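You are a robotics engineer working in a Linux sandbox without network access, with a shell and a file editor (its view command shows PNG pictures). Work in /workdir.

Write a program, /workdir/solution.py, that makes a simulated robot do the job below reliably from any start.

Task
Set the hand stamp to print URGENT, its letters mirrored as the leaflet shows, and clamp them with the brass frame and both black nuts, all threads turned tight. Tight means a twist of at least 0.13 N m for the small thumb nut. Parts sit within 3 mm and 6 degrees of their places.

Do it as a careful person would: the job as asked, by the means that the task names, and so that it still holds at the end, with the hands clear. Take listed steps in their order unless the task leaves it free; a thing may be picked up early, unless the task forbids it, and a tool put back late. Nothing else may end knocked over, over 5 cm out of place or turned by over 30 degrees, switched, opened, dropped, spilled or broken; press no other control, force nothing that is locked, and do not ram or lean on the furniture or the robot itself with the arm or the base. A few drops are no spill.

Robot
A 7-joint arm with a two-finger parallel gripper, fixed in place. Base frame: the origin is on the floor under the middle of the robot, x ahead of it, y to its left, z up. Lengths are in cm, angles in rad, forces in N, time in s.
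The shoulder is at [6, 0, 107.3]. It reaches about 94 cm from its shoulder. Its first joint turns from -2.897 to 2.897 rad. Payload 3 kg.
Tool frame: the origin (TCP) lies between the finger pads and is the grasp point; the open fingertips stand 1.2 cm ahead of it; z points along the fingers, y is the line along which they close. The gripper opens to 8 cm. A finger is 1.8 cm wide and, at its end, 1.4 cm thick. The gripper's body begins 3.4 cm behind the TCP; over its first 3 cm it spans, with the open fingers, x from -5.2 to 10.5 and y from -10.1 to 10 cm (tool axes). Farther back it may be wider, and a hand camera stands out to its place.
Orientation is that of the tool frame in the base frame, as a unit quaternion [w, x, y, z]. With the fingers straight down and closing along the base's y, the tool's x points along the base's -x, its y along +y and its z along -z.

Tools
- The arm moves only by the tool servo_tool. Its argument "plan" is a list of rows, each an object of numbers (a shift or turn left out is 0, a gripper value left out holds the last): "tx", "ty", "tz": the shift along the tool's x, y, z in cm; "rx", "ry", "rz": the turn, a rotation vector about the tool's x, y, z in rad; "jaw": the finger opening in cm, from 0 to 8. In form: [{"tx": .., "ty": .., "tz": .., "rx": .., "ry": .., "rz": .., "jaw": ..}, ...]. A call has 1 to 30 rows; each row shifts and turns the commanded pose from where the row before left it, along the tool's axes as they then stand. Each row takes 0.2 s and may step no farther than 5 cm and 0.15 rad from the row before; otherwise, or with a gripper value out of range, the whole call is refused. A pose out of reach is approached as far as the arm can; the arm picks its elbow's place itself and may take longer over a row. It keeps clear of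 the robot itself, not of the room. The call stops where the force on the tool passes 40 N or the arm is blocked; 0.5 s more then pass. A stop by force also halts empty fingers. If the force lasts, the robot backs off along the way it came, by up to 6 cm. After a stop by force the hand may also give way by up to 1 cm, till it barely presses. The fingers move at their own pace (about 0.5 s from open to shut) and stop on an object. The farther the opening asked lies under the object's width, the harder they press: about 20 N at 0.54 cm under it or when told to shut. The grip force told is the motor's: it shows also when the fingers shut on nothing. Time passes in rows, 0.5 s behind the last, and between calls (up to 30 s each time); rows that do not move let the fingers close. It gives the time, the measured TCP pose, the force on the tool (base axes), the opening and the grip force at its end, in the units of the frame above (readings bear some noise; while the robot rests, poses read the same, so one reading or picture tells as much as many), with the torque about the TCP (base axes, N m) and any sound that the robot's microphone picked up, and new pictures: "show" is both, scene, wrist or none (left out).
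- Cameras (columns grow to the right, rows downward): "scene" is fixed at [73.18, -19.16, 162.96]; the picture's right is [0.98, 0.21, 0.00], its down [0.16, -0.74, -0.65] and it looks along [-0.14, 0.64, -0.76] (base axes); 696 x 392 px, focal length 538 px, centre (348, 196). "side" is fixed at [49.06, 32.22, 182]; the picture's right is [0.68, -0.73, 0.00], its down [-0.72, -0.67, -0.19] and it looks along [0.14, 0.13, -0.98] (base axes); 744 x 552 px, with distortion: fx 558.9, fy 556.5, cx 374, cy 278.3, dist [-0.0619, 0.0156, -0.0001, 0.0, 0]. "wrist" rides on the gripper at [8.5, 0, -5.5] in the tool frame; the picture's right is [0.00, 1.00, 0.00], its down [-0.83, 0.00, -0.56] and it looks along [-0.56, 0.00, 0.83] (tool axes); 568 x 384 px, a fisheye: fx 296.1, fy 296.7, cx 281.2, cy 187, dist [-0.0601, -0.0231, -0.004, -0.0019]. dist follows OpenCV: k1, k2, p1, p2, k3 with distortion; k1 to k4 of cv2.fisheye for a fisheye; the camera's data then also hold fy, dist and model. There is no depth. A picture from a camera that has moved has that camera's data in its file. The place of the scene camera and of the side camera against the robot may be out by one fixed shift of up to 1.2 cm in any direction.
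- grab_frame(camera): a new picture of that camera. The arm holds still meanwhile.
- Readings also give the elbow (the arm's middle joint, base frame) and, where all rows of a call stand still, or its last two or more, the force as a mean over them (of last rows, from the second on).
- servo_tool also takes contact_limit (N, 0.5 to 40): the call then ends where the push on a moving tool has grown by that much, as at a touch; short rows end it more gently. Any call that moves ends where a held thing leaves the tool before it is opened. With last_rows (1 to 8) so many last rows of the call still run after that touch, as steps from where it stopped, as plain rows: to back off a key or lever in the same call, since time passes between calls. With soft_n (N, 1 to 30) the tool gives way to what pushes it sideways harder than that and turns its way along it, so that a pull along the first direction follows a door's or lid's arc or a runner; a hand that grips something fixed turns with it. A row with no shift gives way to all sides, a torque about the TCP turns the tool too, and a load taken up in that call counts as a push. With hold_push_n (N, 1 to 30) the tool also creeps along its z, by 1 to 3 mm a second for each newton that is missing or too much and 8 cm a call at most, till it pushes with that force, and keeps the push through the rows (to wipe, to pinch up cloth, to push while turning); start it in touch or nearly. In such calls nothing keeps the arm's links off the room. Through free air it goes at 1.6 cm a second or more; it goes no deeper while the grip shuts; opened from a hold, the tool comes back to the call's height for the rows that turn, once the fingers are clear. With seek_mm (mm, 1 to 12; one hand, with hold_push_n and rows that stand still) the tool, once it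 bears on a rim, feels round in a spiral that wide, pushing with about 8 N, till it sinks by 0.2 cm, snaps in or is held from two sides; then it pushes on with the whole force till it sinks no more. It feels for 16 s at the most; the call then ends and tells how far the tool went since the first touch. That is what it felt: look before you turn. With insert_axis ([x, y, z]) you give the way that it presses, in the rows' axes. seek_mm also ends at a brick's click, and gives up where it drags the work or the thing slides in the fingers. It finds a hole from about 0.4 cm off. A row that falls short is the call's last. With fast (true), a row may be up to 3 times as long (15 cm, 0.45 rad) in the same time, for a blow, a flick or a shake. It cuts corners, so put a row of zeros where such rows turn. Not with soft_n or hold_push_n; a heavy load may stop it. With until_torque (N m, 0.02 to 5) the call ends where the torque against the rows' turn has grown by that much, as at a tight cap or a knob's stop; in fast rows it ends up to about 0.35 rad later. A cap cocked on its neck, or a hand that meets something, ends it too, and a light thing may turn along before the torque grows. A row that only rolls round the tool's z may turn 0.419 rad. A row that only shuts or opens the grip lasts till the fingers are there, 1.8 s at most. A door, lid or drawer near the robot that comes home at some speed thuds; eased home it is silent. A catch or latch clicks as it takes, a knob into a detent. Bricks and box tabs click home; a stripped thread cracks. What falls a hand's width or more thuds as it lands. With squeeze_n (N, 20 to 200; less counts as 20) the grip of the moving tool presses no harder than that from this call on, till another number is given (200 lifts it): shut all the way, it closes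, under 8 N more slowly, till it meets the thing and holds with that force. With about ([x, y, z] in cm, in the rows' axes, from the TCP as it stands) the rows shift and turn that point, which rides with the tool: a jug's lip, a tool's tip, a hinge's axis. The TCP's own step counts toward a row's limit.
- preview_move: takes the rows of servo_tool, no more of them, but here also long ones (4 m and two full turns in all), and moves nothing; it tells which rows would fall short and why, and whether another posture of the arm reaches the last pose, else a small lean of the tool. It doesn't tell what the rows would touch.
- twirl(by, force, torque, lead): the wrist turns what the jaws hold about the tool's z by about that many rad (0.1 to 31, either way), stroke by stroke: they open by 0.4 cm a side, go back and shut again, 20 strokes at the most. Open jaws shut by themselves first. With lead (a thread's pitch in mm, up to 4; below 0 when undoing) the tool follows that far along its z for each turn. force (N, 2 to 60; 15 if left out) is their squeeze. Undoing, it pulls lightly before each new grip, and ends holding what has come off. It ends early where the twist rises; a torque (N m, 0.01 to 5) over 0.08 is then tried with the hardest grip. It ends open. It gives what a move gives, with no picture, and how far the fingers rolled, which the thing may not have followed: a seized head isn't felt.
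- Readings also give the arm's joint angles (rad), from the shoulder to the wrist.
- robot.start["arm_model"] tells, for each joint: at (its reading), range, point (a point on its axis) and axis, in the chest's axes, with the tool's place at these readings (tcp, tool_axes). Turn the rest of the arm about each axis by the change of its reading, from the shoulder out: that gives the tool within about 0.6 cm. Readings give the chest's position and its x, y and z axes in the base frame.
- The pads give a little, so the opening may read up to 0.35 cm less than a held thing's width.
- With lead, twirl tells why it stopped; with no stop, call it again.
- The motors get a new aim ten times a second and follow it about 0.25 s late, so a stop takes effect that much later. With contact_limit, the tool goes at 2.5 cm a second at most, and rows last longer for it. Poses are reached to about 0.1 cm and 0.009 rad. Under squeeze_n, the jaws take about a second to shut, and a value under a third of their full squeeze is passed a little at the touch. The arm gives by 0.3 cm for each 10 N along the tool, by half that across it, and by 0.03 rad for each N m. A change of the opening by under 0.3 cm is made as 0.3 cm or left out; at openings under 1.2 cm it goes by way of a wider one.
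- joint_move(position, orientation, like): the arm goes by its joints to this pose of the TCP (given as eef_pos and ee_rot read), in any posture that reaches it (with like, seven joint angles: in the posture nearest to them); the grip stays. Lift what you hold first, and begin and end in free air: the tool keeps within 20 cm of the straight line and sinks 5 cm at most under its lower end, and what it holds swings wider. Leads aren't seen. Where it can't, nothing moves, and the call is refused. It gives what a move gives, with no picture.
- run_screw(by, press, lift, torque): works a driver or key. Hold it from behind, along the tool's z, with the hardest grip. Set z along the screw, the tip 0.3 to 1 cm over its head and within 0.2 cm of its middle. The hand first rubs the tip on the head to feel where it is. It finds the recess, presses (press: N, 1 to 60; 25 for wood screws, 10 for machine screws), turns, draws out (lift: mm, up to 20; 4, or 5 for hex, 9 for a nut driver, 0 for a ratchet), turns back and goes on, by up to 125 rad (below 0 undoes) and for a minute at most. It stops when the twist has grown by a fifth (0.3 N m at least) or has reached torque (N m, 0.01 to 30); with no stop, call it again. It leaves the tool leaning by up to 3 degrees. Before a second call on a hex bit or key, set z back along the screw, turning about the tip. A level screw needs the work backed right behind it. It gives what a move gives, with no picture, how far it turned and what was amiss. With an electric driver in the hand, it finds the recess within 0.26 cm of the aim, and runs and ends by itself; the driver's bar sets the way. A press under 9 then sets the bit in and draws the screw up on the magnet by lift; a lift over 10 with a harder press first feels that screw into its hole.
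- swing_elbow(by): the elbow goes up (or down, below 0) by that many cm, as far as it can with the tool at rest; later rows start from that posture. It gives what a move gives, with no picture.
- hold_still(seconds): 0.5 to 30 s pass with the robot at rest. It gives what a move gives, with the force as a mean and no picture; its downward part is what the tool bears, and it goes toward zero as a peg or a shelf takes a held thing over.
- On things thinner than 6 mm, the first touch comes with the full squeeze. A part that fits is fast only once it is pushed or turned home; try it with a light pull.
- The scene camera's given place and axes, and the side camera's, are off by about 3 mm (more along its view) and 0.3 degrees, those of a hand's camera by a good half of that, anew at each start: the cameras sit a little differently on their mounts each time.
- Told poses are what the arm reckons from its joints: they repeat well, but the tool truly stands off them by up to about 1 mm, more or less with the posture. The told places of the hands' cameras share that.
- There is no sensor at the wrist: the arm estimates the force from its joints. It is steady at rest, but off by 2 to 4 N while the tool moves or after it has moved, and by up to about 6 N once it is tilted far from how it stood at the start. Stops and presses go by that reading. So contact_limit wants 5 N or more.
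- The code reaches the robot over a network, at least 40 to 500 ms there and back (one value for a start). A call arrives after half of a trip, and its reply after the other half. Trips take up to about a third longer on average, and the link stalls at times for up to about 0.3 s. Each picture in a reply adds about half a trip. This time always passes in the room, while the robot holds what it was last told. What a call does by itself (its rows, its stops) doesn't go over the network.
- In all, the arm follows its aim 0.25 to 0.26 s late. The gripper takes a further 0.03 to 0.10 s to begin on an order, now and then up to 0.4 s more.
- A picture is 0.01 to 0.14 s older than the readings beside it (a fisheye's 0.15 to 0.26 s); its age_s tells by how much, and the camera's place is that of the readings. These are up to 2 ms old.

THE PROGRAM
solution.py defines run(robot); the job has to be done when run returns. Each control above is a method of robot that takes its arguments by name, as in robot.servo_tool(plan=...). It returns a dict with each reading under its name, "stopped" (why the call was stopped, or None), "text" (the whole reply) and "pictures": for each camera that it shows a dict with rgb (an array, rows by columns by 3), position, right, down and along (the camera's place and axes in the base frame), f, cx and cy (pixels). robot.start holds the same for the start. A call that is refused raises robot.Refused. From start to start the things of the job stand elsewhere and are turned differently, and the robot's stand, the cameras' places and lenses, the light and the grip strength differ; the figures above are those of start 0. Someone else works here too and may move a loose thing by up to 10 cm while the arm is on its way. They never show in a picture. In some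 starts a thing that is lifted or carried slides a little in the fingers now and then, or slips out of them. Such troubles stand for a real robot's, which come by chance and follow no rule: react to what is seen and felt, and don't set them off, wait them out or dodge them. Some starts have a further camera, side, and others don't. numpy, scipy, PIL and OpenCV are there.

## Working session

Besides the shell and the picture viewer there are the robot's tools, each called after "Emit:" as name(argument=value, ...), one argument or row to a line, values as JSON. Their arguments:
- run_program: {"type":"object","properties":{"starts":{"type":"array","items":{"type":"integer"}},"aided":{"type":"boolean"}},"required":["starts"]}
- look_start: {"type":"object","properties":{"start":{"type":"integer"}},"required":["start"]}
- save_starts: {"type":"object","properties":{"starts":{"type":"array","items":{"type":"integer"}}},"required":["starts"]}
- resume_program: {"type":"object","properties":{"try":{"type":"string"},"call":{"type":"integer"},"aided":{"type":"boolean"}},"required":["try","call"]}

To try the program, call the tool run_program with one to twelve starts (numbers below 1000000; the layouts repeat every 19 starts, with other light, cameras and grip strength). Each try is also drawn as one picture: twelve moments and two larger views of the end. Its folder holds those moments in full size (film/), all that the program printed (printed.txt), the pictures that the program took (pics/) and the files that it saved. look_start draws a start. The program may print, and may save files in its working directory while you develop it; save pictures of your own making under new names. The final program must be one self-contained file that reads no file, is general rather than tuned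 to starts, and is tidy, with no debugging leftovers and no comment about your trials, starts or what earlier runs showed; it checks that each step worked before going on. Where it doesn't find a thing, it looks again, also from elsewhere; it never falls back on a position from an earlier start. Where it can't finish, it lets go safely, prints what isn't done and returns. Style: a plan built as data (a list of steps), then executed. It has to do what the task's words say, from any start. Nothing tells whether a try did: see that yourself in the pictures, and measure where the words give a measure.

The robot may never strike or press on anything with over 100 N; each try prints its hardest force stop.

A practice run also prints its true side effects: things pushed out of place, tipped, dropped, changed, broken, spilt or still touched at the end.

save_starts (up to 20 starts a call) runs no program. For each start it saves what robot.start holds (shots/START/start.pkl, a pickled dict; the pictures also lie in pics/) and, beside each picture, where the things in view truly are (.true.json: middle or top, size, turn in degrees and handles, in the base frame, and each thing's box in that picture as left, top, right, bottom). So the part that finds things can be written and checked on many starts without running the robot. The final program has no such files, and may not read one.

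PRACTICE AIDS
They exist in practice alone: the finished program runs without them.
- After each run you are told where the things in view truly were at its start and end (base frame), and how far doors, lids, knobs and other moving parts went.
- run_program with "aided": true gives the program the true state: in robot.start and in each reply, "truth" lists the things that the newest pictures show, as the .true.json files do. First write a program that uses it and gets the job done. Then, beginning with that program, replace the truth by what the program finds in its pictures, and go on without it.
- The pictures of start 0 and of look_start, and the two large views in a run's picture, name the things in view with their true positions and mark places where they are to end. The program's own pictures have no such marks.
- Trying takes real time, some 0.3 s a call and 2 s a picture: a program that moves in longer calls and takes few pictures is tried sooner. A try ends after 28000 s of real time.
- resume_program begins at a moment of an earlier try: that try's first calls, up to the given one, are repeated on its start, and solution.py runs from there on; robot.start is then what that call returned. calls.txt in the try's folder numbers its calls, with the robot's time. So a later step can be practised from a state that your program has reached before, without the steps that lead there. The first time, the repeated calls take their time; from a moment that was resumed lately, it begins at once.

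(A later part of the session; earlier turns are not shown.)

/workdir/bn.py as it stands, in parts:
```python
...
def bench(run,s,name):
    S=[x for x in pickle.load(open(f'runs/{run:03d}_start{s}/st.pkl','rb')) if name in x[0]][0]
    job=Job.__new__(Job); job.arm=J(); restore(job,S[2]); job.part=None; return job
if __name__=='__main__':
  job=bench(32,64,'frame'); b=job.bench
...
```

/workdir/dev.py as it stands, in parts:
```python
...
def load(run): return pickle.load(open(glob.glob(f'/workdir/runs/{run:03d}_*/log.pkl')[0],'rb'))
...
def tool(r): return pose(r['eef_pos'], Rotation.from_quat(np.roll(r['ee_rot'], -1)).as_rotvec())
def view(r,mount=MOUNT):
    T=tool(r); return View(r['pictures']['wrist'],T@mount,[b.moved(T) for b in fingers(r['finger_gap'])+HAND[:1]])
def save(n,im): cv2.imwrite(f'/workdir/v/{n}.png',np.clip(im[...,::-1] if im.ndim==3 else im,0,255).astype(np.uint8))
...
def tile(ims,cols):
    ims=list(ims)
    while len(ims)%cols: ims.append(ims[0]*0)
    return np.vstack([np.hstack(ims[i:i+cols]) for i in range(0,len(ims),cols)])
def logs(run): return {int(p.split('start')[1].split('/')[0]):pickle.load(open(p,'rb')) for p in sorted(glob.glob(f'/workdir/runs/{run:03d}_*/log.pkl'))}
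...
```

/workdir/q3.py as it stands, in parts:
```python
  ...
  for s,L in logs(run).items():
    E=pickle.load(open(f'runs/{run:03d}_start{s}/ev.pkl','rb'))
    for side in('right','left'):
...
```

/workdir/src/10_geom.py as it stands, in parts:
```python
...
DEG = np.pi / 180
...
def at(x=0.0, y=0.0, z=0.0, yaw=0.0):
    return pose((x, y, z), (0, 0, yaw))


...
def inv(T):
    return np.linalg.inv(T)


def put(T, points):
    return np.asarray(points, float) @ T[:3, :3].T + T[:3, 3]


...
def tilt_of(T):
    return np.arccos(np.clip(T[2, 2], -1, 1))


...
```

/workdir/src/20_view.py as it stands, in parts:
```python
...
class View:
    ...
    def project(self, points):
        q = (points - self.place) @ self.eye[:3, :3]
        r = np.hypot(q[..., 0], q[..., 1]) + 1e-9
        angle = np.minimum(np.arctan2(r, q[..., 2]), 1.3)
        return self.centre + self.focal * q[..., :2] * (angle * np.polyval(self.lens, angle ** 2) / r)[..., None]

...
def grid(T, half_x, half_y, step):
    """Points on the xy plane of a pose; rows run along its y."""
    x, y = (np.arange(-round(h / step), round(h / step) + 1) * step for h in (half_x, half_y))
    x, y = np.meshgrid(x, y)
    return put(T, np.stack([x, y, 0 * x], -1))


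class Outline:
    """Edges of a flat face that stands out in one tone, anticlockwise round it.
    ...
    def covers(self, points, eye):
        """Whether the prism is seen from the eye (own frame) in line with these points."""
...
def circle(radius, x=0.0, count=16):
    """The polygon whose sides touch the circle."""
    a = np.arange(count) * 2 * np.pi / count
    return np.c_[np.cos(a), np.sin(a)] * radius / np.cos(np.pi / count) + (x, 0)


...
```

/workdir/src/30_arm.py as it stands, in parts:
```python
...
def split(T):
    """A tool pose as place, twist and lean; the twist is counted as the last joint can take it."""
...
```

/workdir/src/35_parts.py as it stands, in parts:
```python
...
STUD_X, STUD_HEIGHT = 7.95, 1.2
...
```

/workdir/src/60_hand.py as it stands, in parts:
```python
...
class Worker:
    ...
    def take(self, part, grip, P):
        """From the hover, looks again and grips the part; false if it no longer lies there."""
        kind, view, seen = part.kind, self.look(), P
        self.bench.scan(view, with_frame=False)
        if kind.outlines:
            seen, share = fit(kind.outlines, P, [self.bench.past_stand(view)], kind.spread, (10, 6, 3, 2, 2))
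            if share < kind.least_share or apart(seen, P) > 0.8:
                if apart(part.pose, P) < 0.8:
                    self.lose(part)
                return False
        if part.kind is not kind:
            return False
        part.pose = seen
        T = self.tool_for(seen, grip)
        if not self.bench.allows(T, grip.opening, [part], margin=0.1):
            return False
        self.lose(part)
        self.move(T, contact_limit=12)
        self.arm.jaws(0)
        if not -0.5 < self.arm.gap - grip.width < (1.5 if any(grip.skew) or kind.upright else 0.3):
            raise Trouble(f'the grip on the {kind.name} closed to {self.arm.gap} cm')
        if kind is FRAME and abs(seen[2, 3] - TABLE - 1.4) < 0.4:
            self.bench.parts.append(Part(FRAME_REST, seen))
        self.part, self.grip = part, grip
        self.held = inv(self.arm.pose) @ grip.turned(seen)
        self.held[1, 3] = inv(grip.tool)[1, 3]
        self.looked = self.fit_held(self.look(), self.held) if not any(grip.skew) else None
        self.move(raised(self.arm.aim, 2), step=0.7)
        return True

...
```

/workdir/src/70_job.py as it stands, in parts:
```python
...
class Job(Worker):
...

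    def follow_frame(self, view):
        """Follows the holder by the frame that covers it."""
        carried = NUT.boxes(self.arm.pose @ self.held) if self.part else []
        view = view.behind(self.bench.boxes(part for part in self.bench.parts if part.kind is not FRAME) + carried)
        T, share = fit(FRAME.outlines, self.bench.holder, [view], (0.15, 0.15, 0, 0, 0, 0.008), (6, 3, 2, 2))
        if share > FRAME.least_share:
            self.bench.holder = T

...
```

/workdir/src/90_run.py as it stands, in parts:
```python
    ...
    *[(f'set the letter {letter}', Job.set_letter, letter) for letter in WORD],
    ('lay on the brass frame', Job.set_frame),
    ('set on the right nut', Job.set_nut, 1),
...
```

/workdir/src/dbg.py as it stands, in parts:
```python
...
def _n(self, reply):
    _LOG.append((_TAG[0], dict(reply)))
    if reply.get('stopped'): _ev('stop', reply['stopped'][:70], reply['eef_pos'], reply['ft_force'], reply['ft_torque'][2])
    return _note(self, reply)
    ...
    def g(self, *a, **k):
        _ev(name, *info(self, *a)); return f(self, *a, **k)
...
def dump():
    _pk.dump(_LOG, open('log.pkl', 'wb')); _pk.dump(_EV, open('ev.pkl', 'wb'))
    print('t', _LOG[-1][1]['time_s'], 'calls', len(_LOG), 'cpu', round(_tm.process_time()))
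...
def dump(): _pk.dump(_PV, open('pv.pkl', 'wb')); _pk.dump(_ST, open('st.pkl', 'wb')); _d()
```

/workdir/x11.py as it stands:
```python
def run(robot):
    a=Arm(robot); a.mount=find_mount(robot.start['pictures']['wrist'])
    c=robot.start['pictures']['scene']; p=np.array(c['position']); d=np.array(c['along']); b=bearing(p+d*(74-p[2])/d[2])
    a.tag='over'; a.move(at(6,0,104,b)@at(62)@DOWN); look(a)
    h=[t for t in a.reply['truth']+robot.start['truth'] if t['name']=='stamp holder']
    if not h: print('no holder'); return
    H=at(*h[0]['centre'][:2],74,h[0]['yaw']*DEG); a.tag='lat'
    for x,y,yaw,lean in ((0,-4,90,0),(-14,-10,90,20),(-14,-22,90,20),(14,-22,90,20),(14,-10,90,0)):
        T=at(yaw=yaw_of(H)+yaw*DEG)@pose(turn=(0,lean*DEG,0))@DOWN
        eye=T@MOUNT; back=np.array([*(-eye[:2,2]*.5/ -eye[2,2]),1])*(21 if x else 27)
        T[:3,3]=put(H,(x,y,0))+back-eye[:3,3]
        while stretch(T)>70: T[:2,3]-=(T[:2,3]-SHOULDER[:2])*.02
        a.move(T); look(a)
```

View /workdir/v/a.png

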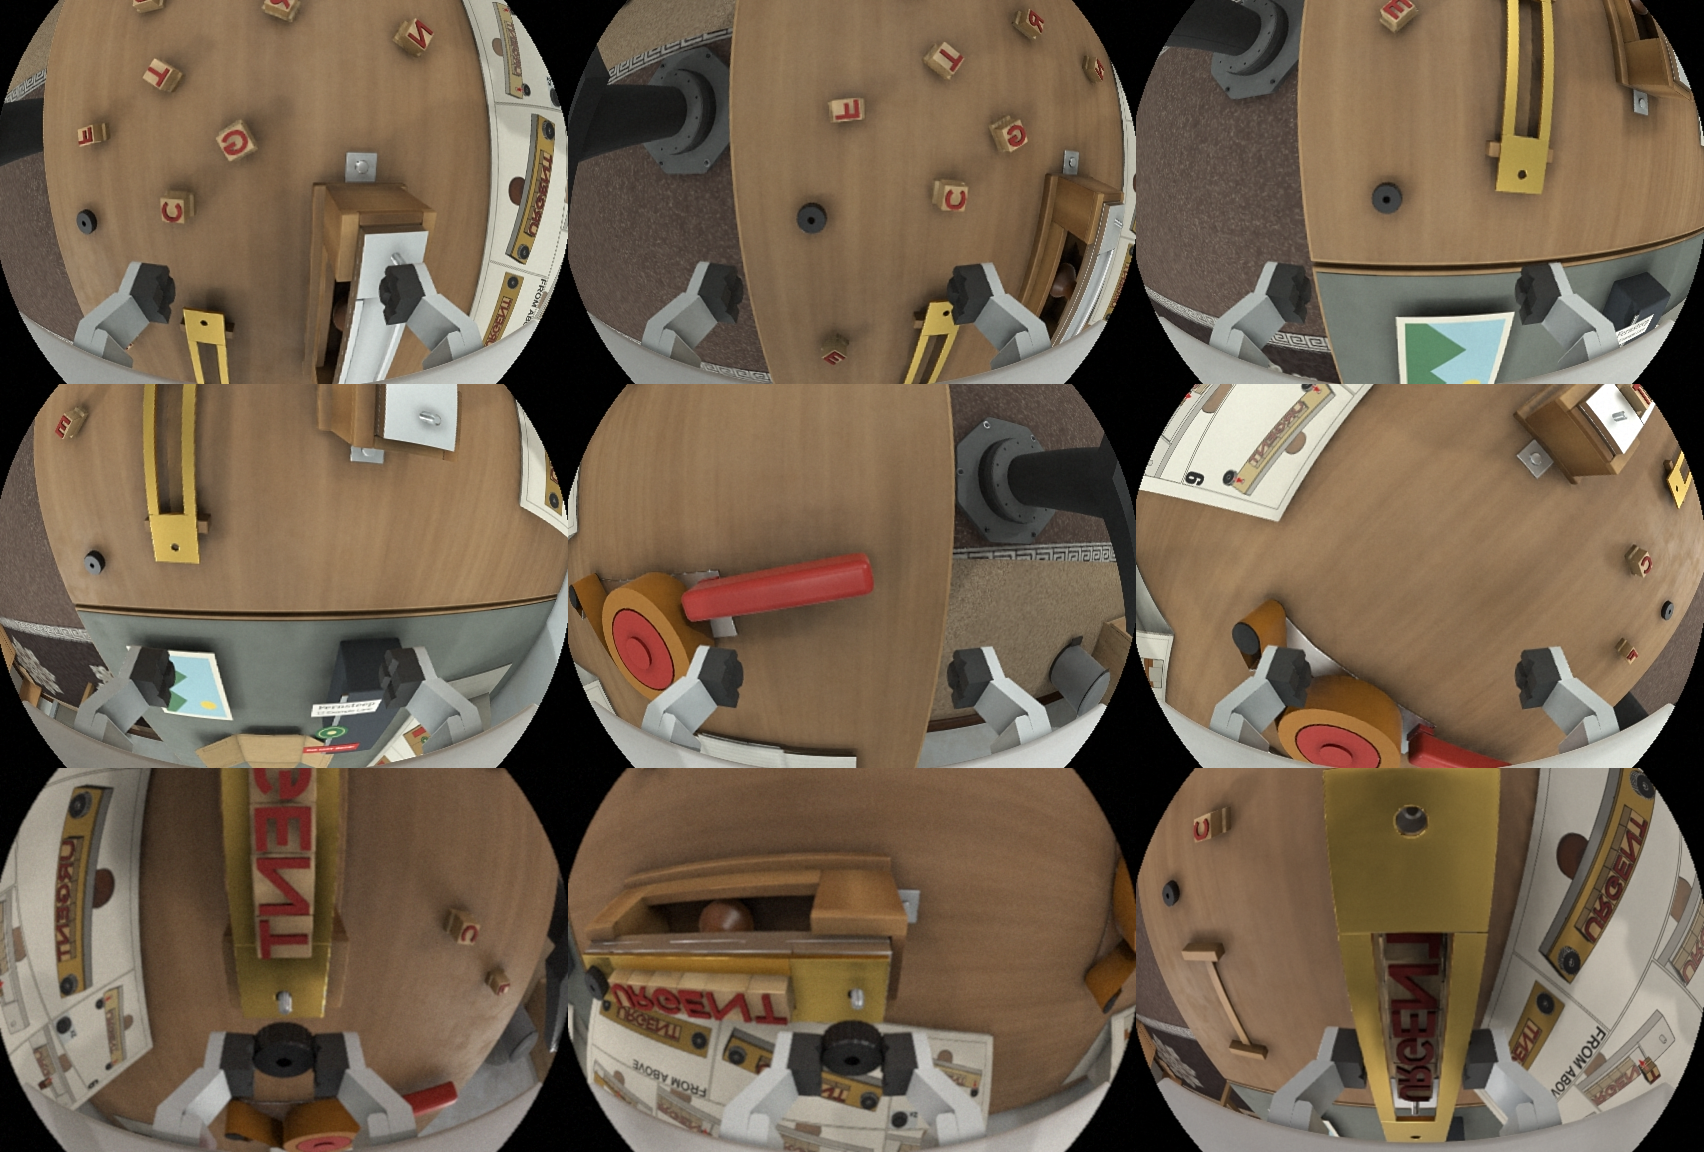

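```bash
cd /workdir; cat > sd.py <<'E'
from dev import *
def studviews():
    out=[]
    for run in (32,33,34,36,37):
      for s,L in logs(run).items():
        E=pickle.load(open(f'runs/{run:03d}_start{s}/ev.pkl','rb'))
        ST=pickle.load(open(f'runs/{run:03d}_start{s}/st.pkl','rb')); M=ST[-1][2]['mount']
        H0=[x for x in ST if 'brass' in x[0]][0][2]['holder']
        for e in E:
            if e[3]=='follow_frame' and 'set on' in e[2]:
                side=1 if 'right' in e[2] else -1
                i=e[0]; r=L[i][1]; P=put(H0,(side*STUD_X,0,0))
                tr=[th['centre'] for t,q in L[i:] if t==e[2] for th in q.get('truth',[]) if 'nut' in th['name'] and 'centre' in th and np.linalg.norm(np.array(th['centre'][:2])-P[:2])<0.6 and th['centre'][2]<83.75]
                if not tr: continue
                out.append(dict(run=run,s=s,i=i,side=side,v=view(r,M),H0=H0,Hf=e[6],share=e[5],true=np.array([*tr[0][:2],82.2]),T=tool(r)))
    return out
if __name__=='__main__':
    S=studviews(); pickle.dump([{k:x for k,x in d.items() if k!='v'} for d in S],open('v/studs.pkl','wb')); ims=[]
    for d in S:
        v=d['v']; u=v.project(d['true']+(0,0,0.8)).astype(int)
        c=cv2.getRectSubPix(v.rgb,(50,50),tuple(map(float,u))); c=cv2.resize(c,None,fx=3.4,fy=3.4,interpolation=cv2.INTER_CUBIC)
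        cv2.putText(c,f"{d['s']}",(2,14),0,0.5,(255,255,255),1); ims.append(c)
        loc=lambda H:(put(inv(d['H0']),put(H,(d['side']*STUD_X,0,0)))-put(inv(d['H0']),d['true']))[:2]
        print(d['run'],d['s'],d['i'],d['side'],'H0 err',loc(d['H0']).round(2),'frame-fit err',loc(d['Hf']).round(2),d['share'])
    save('a',tile(ims,9))
E
python3 sd.py
```

```text
32 57 160 1 H0 err [ 0.000  0.050] frame-fit err [ 0.000  0.020] 0.73
32 57 475 -1 H0 err [ 0.230  0.030] frame-fit err [ 0.030  0.000] 0.74
32 61 190 1 H0 err [ 0.000 -0.000] frame-fit err [ 0.060  0.020] 0.65
32 61 301 -1 H0 err [ 0.080 -0.010] frame-fit err [ 0.030 -0.030] 0.64
32 67 176 1 H0 err [-0.060  0.010] frame-fit err [ 0.030  0.020] 0.68
32 67 331 -1 H0 err [ 0.090 -0.130] frame-fit err [-0.060 -0.080] 0.61
33 63 165 1 H0 err [-0.040 -0.000] frame-fit err [ 0.020 -0.010] 0.66
33 63 264 -1 H0 err [ 0.040  0.010] frame-fit err [-0.050 -0.050] 0.61
33 64 178 1 H0 err [-0.210  0.040] frame-fit err [-0.160 -0.010] 0.91
33 64 277 -1 H0 err [-0.490  0.130] frame-fit err [-0.340  0.090] 0.81
33 64 318 -1 H0 err [-0.350 -0.010] frame-fit err [-0.220 -0.020] 0.83
33 74 222 1 H0 err [ 0.030 -0.020] frame-fit err [ 0.030  0.010] 0.85
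33 74 354 -1 H0 err [ 0.040  0.050] frame-fit err [-0.020 -0.000] 0.63
34 58 146 1 H0 err [-0.050  0.070] frame-fit err [ 0.060  0.070] 0.89
34 58 252 -1 H0 err [ 0.100  0.040] frame-fit err [ 0.080  0.110] 0.54
34 60 158 1 H0 err [ 0.010 -0.030] frame-fit err [-0.020 -0.040] 0.61
34 60 257 -1 H0 err [ 0.020 -0.080] frame-fit err [-0.070 -0.060] 0.9
34 62 146 1 H0 err [ 0.080 -0.010] frame-fit err [ 0.100  0.040] 0.6
34 62 245 -1 H0 err [ 0.160  0.000] frame-fit err [ 0.140  0.110] 0.64
36 59 174 1 H0 err [ 0.080 -0.050] frame-fit err [ 0.040  0.030] 0.88
36 59 277 -1 H0 err [ 0.180 -0.050] frame-fit err [-0.030 -0.000] 0.64
36 65 159 1 H0 err [-0.090  0.040] frame-fit err [-0.090  0.000] 0.64
36 65 258 -1 H0 err [ 0.060 -0.050] frame-fit err [-0.010  0.030] 0.58
36 66 151 1 H0 err [-0.020 -0.060] frame-fit err [-0.010 -0.120] 0.92
36 66 260 -1 H0 err [ 0.060 -0.020] frame-fit err [ 0.080 -0.040] 0.59
36 68 162 1 H0 err [-0.040  0.010] frame-fit err [-0.030  0.070] 0.74
36 68 281 -1 H0 err [ 0.120  0.090] frame-fit err [-0.070  0.040] 0.52
36 69 157 1 H0 err [ 0.010  0.050] frame-fit err [ 0.090 -0.030] 0.8
36 69 256 -1 H0 err [ 0.090 -0.030] frame-fit err [ 0.110 -0.120] 0.47
37 72 205 1 H0 err [ 0.030 -0.010] frame-fit err [-0.060 -0.090] 0.91
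37 72 268 -1 H0 err [ 0.110 -0.010] frame-fit err [ 0.080  0.000] 0.74
37 73 189 1 H0 err [-0.100  0.010] frame-fit err [-0.030  0.060] 0.66
37 73 252 -1 H0 err [ 0.130 -0.000] frame-fit err [ 0.000  0.140] 0.55
37 75 158 1 H0 err [-0.070 -0.070] frame-fit err [ 0.030 -0.040] 0.69
37 75 230 -1 H0 err [ 0.080 -0.120] frame-fit err [ 0.210  0.010] 0.51
37 75 311 -1 H0 err [ 0.080 -0.120] frame-fit err [ 0.120 -0.020] 0.31
37 89 214 1 H0 err [-0.000 -0.010] frame-fit err [ 0.030  0.000] 0.74
37 89 304 -1 H0 err [ 0.150  0.070] frame-fit err [ 0.030  0.070] 0.66
```

View /workdir/v/a.png

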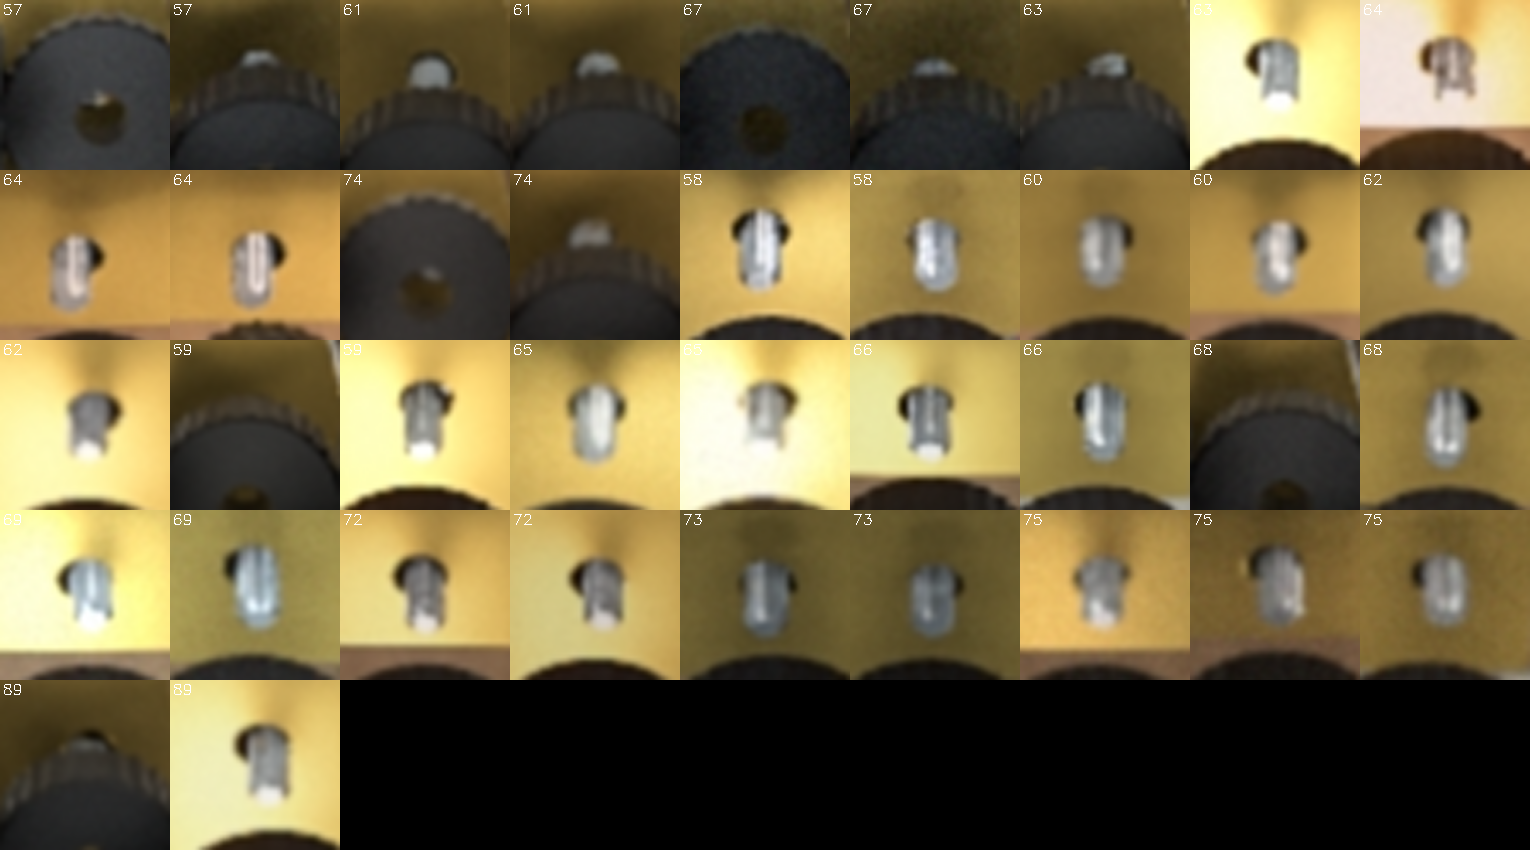

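```bash
cd /workdir; python3 - <<'E'
from dev import *
L=logs(37)[72]
H=[x for x in pickle.load(open('runs/037_start72/st.pkl','rb')) if 'brass' in x[0]][0][2]['holder']
for i in range(133,198):
    t,r=L[i]; tr=[(put(inv(H),th['centre']).round(2).tolist(),th['yaw'],th['tilt']) for th in r.get('truth',[]) if r.get('pictures') and th['name'] in('brass frame','stamp holder') and 'centre' in th]
    print(i,r['time_s'],put(inv(H),r['eef_pos']).round(2).tolist(),r['finger_gap'],r['ft_force'],'STOP' if r['stopped'] else '',tr)
print('releases')
for run in (32,33,34,36,37):
  for p in sorted(glob.glob(f'runs/{run:03d}_*/ev.pkl')):
    E=pickle.load(open(p,'rb'))
    print(p[5:16],[(e[5],) for e in E if 'brass' in e[2] and e[3]=='take' and isinstance(e[4],str)][-1:],[(e[4][:3],e[5]) for e in E if 'brass' in e[2] and e[3]=='release'][-1:],len([e for e in E if 'brass' in e[2] and e[3]=='fit_held']))
E
```

```text
133 252.4 [8.35, -18.51, -2.88] 4.84 [-0.6, 1.1, 0.5]  []
134 253.2 [8.31, -18.49, -2.97] 4.84 [-0.1, 1.5, -0.1]  [([8.41, -18.45, -6.6], -46.0, 0), ([0.0, 0.01, -2.7], -45.0, 0)]
135 255.5 [8.21, -18.47, -6.29] 4.84 [-0.8, -0.4, 0.5]  []
136 256.9 [8.21, -18.46, -6.28] 3.54 [-1.3, -0.7, 0.4]  []
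137 257.7 [8.21, -18.46, -6.28] 3.54 [-1.2, -0.7, 0.3]  [([8.41, -18.45, -6.6], -46.0, 0), ([0.0, 0.01, -2.7], -45.0, 0)]
138 259.2 [8.17, -18.48, -4.18] 3.54 [-2.8, 2.2, -2.3]  []
139 263.4 [-0.18, -4.98, 2.99] 3.54 [-0.7, 1.7, -0.8]  []
140 264.2 [-0.18, -5.01, 2.99] 3.54 [-0.7, 1.6, -0.9]  [([0.0, -4.94, 2.7], -45.0, 0), ([0.0, 0.01, -2.7], -45.0, 0)]
141 265.9 [-0.12, 0.03, 2.87] 3.54 [-0.7, 0.7, 0.4]  []
142 266.7 [-0.12, 0.03, 2.91] 3.54 [-0.7, 0.7, 0.1]  [([0.07, 0.08, 2.5], -45.0, 0), ([0.0, 0.01, -2.7], -45.0, 0)]
143 267.9 [-0.17, 0.02, 2.16] 3.54 [-1.4, 0.9, 0.5]  []
144 268.9 [-0.08, 0.01, 2.31] 3.54 [-0.9, 0.5, -1.0]  []
145 269.9 [-0.08, -0.01, 2.24] 3.54 [0.0, 0.5, 0.4]  []
146 270.9 [-0.1, 0.01, 2.28] 3.54 [-0.2, 1.6, 0.7]  []
147 274.3 [-0.13, 0.08, 1.27] 3.54 [-2.7, 0.1, 5.9]  []
148 275.7 [-0.13, 0.07, 2.32] 3.54 [-0.3, 1.3, -2.8]  []
149 276.5 [-0.13, 0.07, 2.32] 3.54 [-0.4, 1.3, -2.6]  [([0.07, 0.08, 2.0], -45.0, 0), ([0.0, 0.01, -2.7], -45.0, 0)]
150 277.6 [-0.11, -0.08, 2.16] 3.54 [-0.8, 0.9, -1.5]  []
151 278.6 [-0.13, -0.09, 2.32] 3.54 [-2.0, 2.2, -1.7]  []
152 279.6 [-0.04, -0.18, 2.33] 3.54 [-2.5, 1.9, -0.2]  []
153 280.6 [-0.11, -0.08, 2.31] 3.54 [-0.4, 1.6, -0.3]  []
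154 284.1 [-0.15, -0.06, 1.25] 3.54 [-1.0, 0.7, 1.7] STOP []
155 285.5 [-0.15, -0.07, 2.68] 3.54 [-0.1, 1.9, -0.8]  []
156 286.3 [-0.15, -0.07, 2.66] 3.54 [-0.1, 1.8, -0.7]  [([0.07, -0.06, 2.3], -45.0, 1), ([0.0, 0.01, -2.7], -45.0, 0)]
157 287.4 [-0.13, 0.17, 2.27] 3.54 [-0.9, 2.4, -1.4]  []
158 288.4 [-0.12, 0.17, 2.3] 3.54 [-0.9, 2.6, -1.4]  []
159 291.2 [-0.11, 0.11, 1.65] 3.54 [-1.3, 1.9, -0.1] STOP []
160 292.6 [-0.06, 0.11, 3.15] 3.54 [0.0, 1.1, -2.7]  []
161 293.4 [-0.06, 0.11, 3.13] 3.54 [0.0, 0.9, -2.8]  [([0.14, 0.15, 2.8], -45.0, 1), ([0.0, 0.01, -2.7], -45.0, 0)]
162 294.6 [-0.16, 0.04, 2.31] 3.54 [0.4, 1.0, -0.3]  []
163 295.6 [-0.26, -0.01, 2.28] 3.54 [-0.5, 0.6, -1.2]  []
164 296.6 [-0.21, 0.06, 2.32] 3.54 [-0.1, 0.9, -0.4]  []
165 297.6 [-0.2, 0.07, 2.33] 3.54 [-0.1, 0.8, -0.5]  []
166 301.0 [-0.19, 0.0, 1.27] 3.54 [-2.5, -0.1, 4.4]  []
167 302.4 [-0.17, -0.01, 2.31] 3.54 [-0.9, 1.8, -4.0]  []
168 303.2 [-0.17, -0.01, 2.3] 3.54 [-0.9, 1.9, -3.9]  [([0.0, 0.01, 2.0], -45.0, 1), ([0.0, 0.01, -2.7], -45.0, 0)]
169 304.3 [-0.04, -0.02, 2.37] 3.54 [-1.8, 1.4, -2.5]  []
170 305.3 [0.07, 0.08, 2.35] 3.54 [-1.9, 2.0, -0.9]  []
171 306.3 [-0.03, 0.01, 2.43] 3.54 [-2.0, 3.0, -1.6]  []
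172 307.3 [-0.01, 0.01, 2.37] 3.54 [-2.2, 2.9, -2.0]  []
173 310.0 [0.0, 0.02, 1.73] 3.54 [-1.1, 2.3, 0.5] STOP []
174 311.4 [-0.01, 0.0, 3.15] 3.54 [-0.9, 1.5, -2.0]  []
175 312.2 [0.0, 0.01, 3.15] 3.54 [-1.1, 1.4, -1.9]  [([0.21, 0.08, 2.8], -45.0, 0), ([0.0, 0.01, -2.7], -45.0, 0)]
176 313.5 [-0.08, -0.23, 2.28] 3.54 [0.0, 0.8, -0.3]  []
177 314.5 [-0.08, -0.22, 2.23] 3.54 [-0.8, 0.9, 0.0]  []
178 315.5 [-0.11, -0.22, 2.31] 3.54 [-0.1, 1.4, -1.2]  []
179 316.5 [-0.13, -0.2, 2.32] 3.54 [-1.3, 1.9, -0.6]  []
180 319.9 [-0.15, -0.11, 1.25] 3.54 [-1.1, 2.4, 2.1] STOP []
181 321.4 [-0.13, -0.12, 2.66] 3.54 [-1.2, 1.8, -2.5]  []
182 322.2 [-0.12, -0.13, 2.65] 3.54 [-1.2, 1.9, -2.6]  [([0.07, -0.06, 2.3], -45.0, 0), ([0.0, 0.01, -2.7], -45.0, 0)]
183 323.4 [-0.05, 0.23, 2.2] 3.54 [1.4, 2.2, -0.4]  []
184 324.4 [-0.13, 0.31, 2.46] 3.54 [0.1, 2.1, -0.9]  []
185 325.4 [-0.06, 0.26, 2.24] 3.54 [-1.9, 1.7, -1.0]  []
186 326.4 [-0.15, 0.16, 2.32] 3.54 [-0.6, 1.6, -1.8]  []
187 328.2 [-0.15, 0.25, 2.11] 3.54 [-1.5, 0.1, 1.0] STOP []
188 329.6 [-0.18, 0.22, 3.5] 3.54 [-0.9, 0.4, -2.0]  []
189 330.4 [-0.18, 0.22, 3.54] 3.54 [-1.1, 0.1, -1.6]  [([0.07, 0.22, 3.2], -45.0, 0), ([0.0, 0.01, -2.7], -45.0, 0)]
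190 331.9 [-0.22, -0.17, 2.45] 3.54 [0.7, -0.9, -0.2]  []
191 332.9 [-0.32, -0.06, 2.34] 3.54 [-0.3, -0.5, -1.1]  []
192 333.9 [-0.25, -0.11, 2.48] 3.54 [0.1, 0.2, -1.8]  []
193 334.9 [-0.22, -0.11, 2.4] 3.54 [0.0, 0.4, -2.0]  []
194 338.2 [-0.3, -0.08, 1.26] 3.54 [-1.1, 1.0, 3.3] STOP []
195 339.6 [-0.3, -0.08, 1.26] 4.44 [-0.7, 1.5, 2.4]  []
196 341.2 [-0.27, -0.08, 4.44] 4.44 [0.6, 2.7, -0.9]  []
197 342.0 [-0.28, -0.09, 4.42] 4.44 [0.6, 2.7, -0.8]  [([-0.14, 0.01, 0.2], -46.0, 0), ([0.0, 0.01, -2.7], -45.0, 0)]
releases
032_start57 [('grip x-7.3 yaw-90 lean34 skew0',)] [([0.04, -0.06, 1.5], [0.3, 1.7, 0.3])] 3
032_start61 [('grip x-7.3 yaw-90 lean34 skew0',)] [([0.02, 0.03, 1.47], [-1.1, 0.9, -0.3])] 3
032_start64 [] [] 0
032_start67 [('grip x-7.3 yaw-90 lean34 skew0',)] [([0.05, -0.06, 1.52], [-1.7, -0.5, -2.0])] 3
033_start58 [('grip x-7.3 yaw-90 lean34 skew0',)] [([0.05, 0.03, 1.81], [-0.2, 3.8, 5.7])] 3
033_start63 [('grip x-7.3 yaw-90 lean34 skew0',)] [([0.06, -0.04, 1.43], [1.7, 0.6, 0.0])] 3
033_start64 [('grip x0.0 yaw0 lean-0 skew0',)] [([0.02, -0.03, 0.38], [1.0, 0.7, -1.3])] 6
033_start74 [('grip x-7.3 yaw-90 lean34 skew0',)] [([0.03, -0.02, 1.54], [-0.7, -1.0, -2.9])] 3
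034_start58 [('grip x2.5 yaw0 lean-0 skew0',)] [([0.01, 0.13, 0.7], [0.2, 1.7, 1.6])] 3
034_start59 [('grip x-0.0 yaw-180 lean-0 skew0',)] [([0.05, 0.03, 0.52], [-1.9, 0.9, 4.9])] 3
034_start60 [('grip x-0.0 yaw-180 lean-0 skew0',)] [([0.06, 0.04, 0.48], [0.2, 0.2, -1.5])] 3
034_start62 [('grip x0.0 yaw0 lean-0 skew0',)] [([0.03, 0.06, 0.5], [-0.2, -0.2, -1.2])] 3
036_start59 [('grip x-0.0 yaw-180 lean-0 skew0',)] [([-0.01, 0.03, 0.44], [-0.3, 0.6, 0.9])] 3
036_start65 [('grip x0.0 yaw0 lean-0 skew0',)] [([-0.02, 0.02, 0.53], [1.4, -0.3, 1.5])] 3
036_start66 [('grip x2.5 yaw0 lean-0 skew0',)] [([-0.06, -0.0, 0.62], [0.2, -1.1, 0.6])] 3
036_start68 [('grip x-0.0 yaw-180 lean-0 skew0',)] [([0.0, 0.07, 0.48], [0.6, -0.6, -1.0])] 3
036_start69 [('grip x0.0 yaw0 lean-0 skew0',)] [([-0.0, -0.04, 0.39], [1.2, 0.1, -2.0])] 3
037_start71 [('grip x-7.3 yaw-90 lean34 skew0',)] [] 1
037_start72 [('grip x0.0 yaw0 lean-0 skew0',)] [([-0.19, -0.09, 0.75], [-1.1, 1.0, 3.3])] 10
037_start73 [('grip x-7.3 yaw-90 lean34 skew0',)] [([0.04, -0.01, 1.67], [-2.8, -0.6, 3.4])] 3
037_start75 [('grip x0.0 yaw0 lean-0 skew0',)] [([-0.01, 0.01, 0.43], [1.1, 1.8, 1.0])] 3
037_start89 [('grip x2.5 yaw0 lean-0 skew0',)] [([-0.02, 0.01, 0.59], [-0.5, -0.3, 1.5])] 3
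```

```bash
cd /workdir; python3 - <<'E'
from dev import *
for run in (32,33,34,36,37):
  for s,L in logs(run).items():
    J=np.array([r['joint angles'] for _,r in L]); f=(np.abs(J[:,4])>1.6)
    runs=[(g[0],g[-1]) for k,g in ((k,[i for i,_ in g]) for k,g in itertools.groupby(enumerate(f),lambda x:x[1])) if k]
    if runs: print(run,s,[(a,b,L[a][0][-8:],J[a:b+1,5].min(),J[a:b+1,5].max()) for a,b in runs])
L=logs(37)[71]
for i in list(range(128,164)): print(i,L[i][1]['eef_pos'],(split(tool(L[i][1]))[3:]/DEG).round(),L[i][1]['joint angles'])
print([th for t,r in L for th in r.get('truth',[]) if th['name']=='frame rest'][0])
print(L[0][1]['arm_model'])
E
```

```text
32 57 [(155, 157, 'ight nut', np.float64(-0.138), np.float64(-0.138))]
32 61 [(167, 172, 'ss frame', np.float64(0.042), np.float64(0.072))]
32 64 [(67, 95, 'letter E', np.float64(-0.456), np.float64(0.274))]
32 67 [(96, 98, 'letter E', np.float64(0.679), np.float64(0.679)), (169, 174, 'ight nut', np.float64(0.208), np.float64(0.236))]
33 58 [(150, 159, 'ss frame', np.float64(-0.578), np.float64(-0.084)), (189, 190, 'ss frame', np.float64(-0.314), np.float64(-0.314)), (225, 226, 'ss frame', np.float64(0.113), np.float64(0.113)), (245, 246, 'ss frame', np.float64(-0.346), np.float64(-0.346)), (263, 264, 'ss frame', np.float64(0.098), np.float64(0.098)), (283, 285, 'ss frame', np.float64(-0.075), np.float64(-0.007))]
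33 63 [(91, 101, 'letter N', np.float64(-0.583), np.float64(0.178)), (140, 145, 'ss frame', np.float64(0.052), np.float64(0.108))]
33 64 [(67, 95, 'letter E', np.float64(-0.468), np.float64(0.271)), (140, 151, 'ss frame', np.float64(-0.578), np.float64(0.066))]
33 74 [(167, 172, 'letter T', np.float64(-0.03), np.float64(0.031)), (215, 220, 'ight nut', np.float64(0.101), np.float64(0.136))]
36 59 [(167, 184, 'ight nut', np.float64(-0.567), np.float64(0.29))]
37 71 [(152, 164, 'ss frame', np.float64(-0.576), np.float64(-0.054))]
37 73 [(165, 170, 'ss frame', np.float64(0.07), np.float64(0.131))]
128 [66.05, 46.39, 84.33] [135.000  -0.000   0.000] [0.393, 0.993, 0.405, 1.194, -0.396, 1.031, -1.52]
129 [66.05, 46.37, 84.32] [ 135.000    0.000    0.000] [0.396, 0.993, 0.403, 1.19, -0.4, 1.035, -1.518]
130 [66.06, 46.37, 86.88] [ 135.000    0.000    0.000] [0.391, 0.953, 0.412, 1.196, -0.389, 1.07, -1.522]
131 [66.06, 46.37, 86.87] [ 135.000    0.000    0.000] [0.391, 0.953, 0.412, 1.196, -0.389, 1.07, -1.522]
132 [42.31, 50.3, 87.05] [135.000  -0.000  20.000] [0.705, 0.559, 0.349, 1.847, -0.658, 0.963, -0.901]
133 [42.35, 50.29, 87.04] [135.000  -0.000  20.000] [0.703, 0.559, 0.349, 1.847, -0.656, 0.965, -0.902]
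134 [40.34, 42.62, 87.04] [135.000  -0.000  20.000] [0.621, 0.37, 0.351, 2.15, -0.667, 0.826, -0.89]
135 [40.24, 42.61, 87.0] [135.000  -0.000  20.000] [0.623, 0.37, 0.353, 2.152, -0.665, 0.827, -0.89]
136 [50.25, 53.89, 86.98] [135.000  -0.000  20.000] [0.71, 0.761, 0.318, 1.501, -0.653, 1.075, -1.031]
137 [50.25, 53.89, 87.01] [135.000  -0.000  20.000] [0.71, 0.759, 0.318, 1.503, -0.654, 1.073, -1.031]
138 [41.06, 60.3, 87.04] [135.000  -0.000  20.000] [0.855, 0.796, 0.353, 1.436, -0.642, 1.159, -0.899]
139 [41.08, 60.3, 87.04] [135.000  -0.000  20.000] [0.855, 0.796, 0.353, 1.436, -0.641, 1.159, -0.901]
140 [29.71, 51.83, 86.96] [135.000  -0.000  20.000] [0.82, 0.469, 0.422, 2.0, -0.628, 0.97, -0.707]
141 [29.74, 51.85, 86.96] [135.000  -0.000  20.000] [0.819, 0.469, 0.422, 1.998, -0.627, 0.97, -0.707]
142 [55.77, 38.18, 87.01] [135.000  -0.000  20.000] [0.48, 0.525, 0.26, 1.904, -0.681, 0.824, -1.152]
143 [55.75, 38.2, 87.02] [135.000  -0.000  20.000] [0.48, 0.524, 0.26, 1.904, -0.681, 0.824, -1.15]
144 [51.97, 60.03, 87.0] [180.000  -0.000  20.000] [0.653, 0.845, 0.407, 1.436, -0.81, 0.84, -1.7]
145 [51.94, 60.03, 87.03] [180.000  -0.000  20.000] [0.653, 0.845, 0.407, 1.438, -0.808, 0.84, -1.7]
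146 [47.19, 29.79, 86.96] [135.000  -0.000  20.000] [0.408, 0.246, 0.269, 2.347, -0.717, 0.646, -1.077]
147 [47.2, 29.82, 86.96] [ 134.000    0.000   20.000] [0.41, 0.246, 0.269, 2.347, -0.717, 0.648, -1.079]
148 [64.96, 47.33, 95.2] [ 135.000    0.000   20.000] [0.565, 0.812, 0.286, 1.203, -0.593, 1.213, -1.351]
149 [64.96, 47.34, 95.21] [135.000  -0.000  20.000] [0.565, 0.81, 0.286, 1.203, -0.593, 1.211, -1.349]
150 [67.49, 47.24, 87.04] [180.000  -0.000  20.000] [0.394, 0.874, 0.384, 1.398, -0.756, 0.749, -2.0]
151 [67.48, 47.24, 87.06] [179.000  -0.000  20.000] [0.394, 0.874, 0.384, 1.398, -0.756, 0.75, -2.0]
152 [62.35, 32.22, 79.73] [ 221.000    0.000   33.000] [0.195, 0.777, 0.15, 1.792, -1.883, -0.136, -1.669]
153 [62.36, 32.23, 79.75] [ 221.000    0.000   33.000] [0.195, 0.777, 0.15, 1.792, -1.881, -0.136, -1.669]
154 [62.34, 32.23, 76.65] [ 221.000    0.000   33.000] [0.089, 0.869, 0.283, 1.745, -2.026, -0.054, -1.606]
155 [62.34, 32.24, 76.66] [ 221.000    0.000   33.000] [0.089, 0.867, 0.283, 1.745, -2.026, -0.054, -1.607]
156 [62.34, 32.24, 76.66] [ 221.000    0.000   33.000] [0.089, 0.867, 0.283, 1.745, -2.026, -0.054, -1.607]
157 [62.44, 32.27, 78.66] [ 221.000    0.000   33.000] [0.155, 0.808, 0.202, 1.777, -1.929, -0.101, -1.642]
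158 [62.43, 32.28, 78.67] [ 221.000    0.000   33.000] [0.154, 0.808, 0.204, 1.777, -1.93, -0.099, -1.642]
159 [57.99, 27.89, 87.0] [ 224.000    0.000   20.000] [0.529, 0.654, -0.162, 1.63, -2.731, -0.572, -0.674]
160 [57.99, 27.9, 87.0] [ 224.000    0.000   20.000] [0.529, 0.656, -0.162, 1.628, -2.733, -0.572, -0.674]
161 [57.9, 27.9, 88.46] [ 225.000    0.000   20.000] [0.468, 0.621, -0.063, 1.628, -2.859, -0.572, -0.569]
162 [57.79, 27.84, 89.25] [ 225.000    1.000   21.000] [0.471, 0.602, -0.066, 1.641, -2.859, -0.572, -0.567]
163 [57.62, 27.76, 90.51] [ 225.000    1.000   22.000] [0.468, 0.569, -0.065, 1.662, -2.855, -0.571, -0.574]
{'name': 'frame rest', 'centre': [67.2, 26.8, 74.7], 'size': [14.0, 5.0, 1.4], 'yaw': -49.0, 'tilt': 0, 'foot_top_z': [74.0, 75.4]}
{'at': [0.75154, -0.29234, 0.00297, 2.46109, 0.00087, 0.9725, 0.75381], 'range': [[-2.86234, 2.86234], [-1.72788, 1.72788], [-2.86234, 2.86234], [0.10472, 3.03687], [-2.86234, 2.86234], [-0.57596, 3.12414], [-3.64774, 2.07694]], 'point': [[6.0, 0.0, 0.0], [6.0, 0.0, 0.0], [-0.66, -6.22, 30.26], [5.1, -0.81, 32.64], [31.62, 24.1, 17.84], [31.62, 24.1, 17.84], [38.04, 30.12, 7.14]], 'axis': [[0.0, 0.0, 1.0], [-0.6827, 0.7307, 0.0], [-0.2106, -0.1968, 0.9576], [-0.6848, 0.7288, -0.0008], [0.6026, 0.5656, -0.563], [-0.6844, 0.7291, -0.0001], [0.0003, 0.0001, -1.0]], 'slides': [False, False, False, False, False, False, False], 'tcp': [38.05, 30.12, -2.86], 'tool_axes': [[-1.0, 0.0, -0.0003], [0.0, 1.0, 0.0001], [0.0003, 0.0001, -1.0]]}
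```

```bash
cd /workdir; cat > sd2.py <<'E'
from sd import *
STUD = Outline([circle(0.21, count=12)], STUD_HEIGHT, 'grey', wall=STUD_HEIGHT - 0.35)
def find_stud(view, T, dbg=None):
    points = grid(T @ at(z=0.8), 1.6, 1.6, 0.04)
    uv = np.float32(view.project(points))
    image = np.uint8(cv2.remap(view.rgb, uv[..., 0], uv[..., 1], cv2.INTER_LINEAR))
    odd = np.linalg.norm(np.float32(image) - cv2.medianBlur(image, 33), axis=-1)
    odd = np.minimum(odd / 50, 1)[12:-12, 12:-12]
    stencil = np.float32(STUD.covers(put(inv(T), points[24:-24, 24:-24]), put(inv(T), view.place)))
    _, score, _, (col, row) = cv2.minMaxLoc(cv2.matchTemplate(odd, cv2.GaussianBlur(stencil, (0, 0), 1), cv2.TM_CCOEFF_NORMED))
    if dbg is not None: dbg.append(cv2.resize(np.hstack([image[12:-12,12:-12],np.dstack([odd*255]*3)]),None,fx=2,fy=2))
    return score, T @ at((col - 12) * 0.04, (row - 12) * 0.04)
S=studviews(); ims=[]; R=[]
for d in S:
    v=d['v']; T=d['H0']@at(d['side']*STUD_X)
    if tilt_of(d['T'])<170*DEG: continue
    sc,P=find_stud(v,T,ims); e=P[:3,3]-d['true']; u=(v.place-P[:3,3])[:2]; u/=np.linalg.norm(u)
    f=put(d['Hf'],(d['side']*STUD_X,0,0))-d['true']
    R.append((sc,e[:2]@u,u[0]*e[1]-u[1]*e[0],f[:2]@u,u[0]*f[1]-u[1]*f[0])); print(d['run'],d['s'],d['side'],np.round(R[-1],2))
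R=np.array(R); print(R.mean(0),R.std(0)); save('a',tile(ims,6))
E
python3 sd2.py
```

```text
33 63 -1 [ 0.760  0.240 -0.050  0.050  0.050]
33 64 1 [ 0.610  0.330 -0.090  0.160  0.000]
33 64 -1 [ 0.830 -0.290  0.170 -0.340  0.090]
33 64 -1 [ 0.810 -0.190  0.030 -0.220 -0.020]
34 58 1 [ 0.780  0.030  0.070  0.060  0.070]
34 58 -1 [ 0.840  0.000  0.020 -0.110  0.090]
34 60 1 [ 0.840  0.110  0.050  0.040 -0.020]
34 60 -1 [ 0.830 -0.020  0.000 -0.070 -0.060]
34 62 1 [ 0.820  0.200 -0.010  0.100  0.040]
34 62 -1 [ 0.740  0.040 -0.040 -0.140 -0.110]
36 59 -1 [ 0.760  0.060  0.050  0.030  0.000]
36 65 1 [ 0.800  0.070  0.040 -0.090 -0.000]
36 65 -1 [ 0.720  0.300 -0.020  0.010 -0.030]
36 66 1 [ 0.770  0.140  0.060  0.010  0.120]
36 66 -1 [ 0.860  0.100  0.060  0.040  0.080]
36 68 -1 [ 0.820 -0.010 -0.000 -0.040 -0.070]
36 69 1 [ 0.780  0.070 -0.090 -0.090  0.030]
36 69 -1 [ 0.820  0.150  0.000  0.120  0.100]
37 72 1 [ 0.760  0.130  0.050  0.060  0.090]
37 72 -1 [ 0.780  0.090 -0.070 -0.080 -0.000]
37 73 1 [ 0.870 -0.010  0.020 -0.060 -0.030]
37 73 -1 [ 0.870 -0.120  0.050 -0.140  0.010]
37 75 1 [ 0.820  0.080  0.030 -0.020  0.040]
37 75 -1 [ 0.810  0.200 -0.050  0.210  0.010]
37 75 -1 [ 0.820  0.090  0.030  0.030  0.120]
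37 89 -1 [ 0.770  0.090 -0.150 -0.030 -0.070]
[ 0.796  0.073  0.006 -0.020  0.020] [ 0.053  0.133  0.063  0.116  0.061]
```

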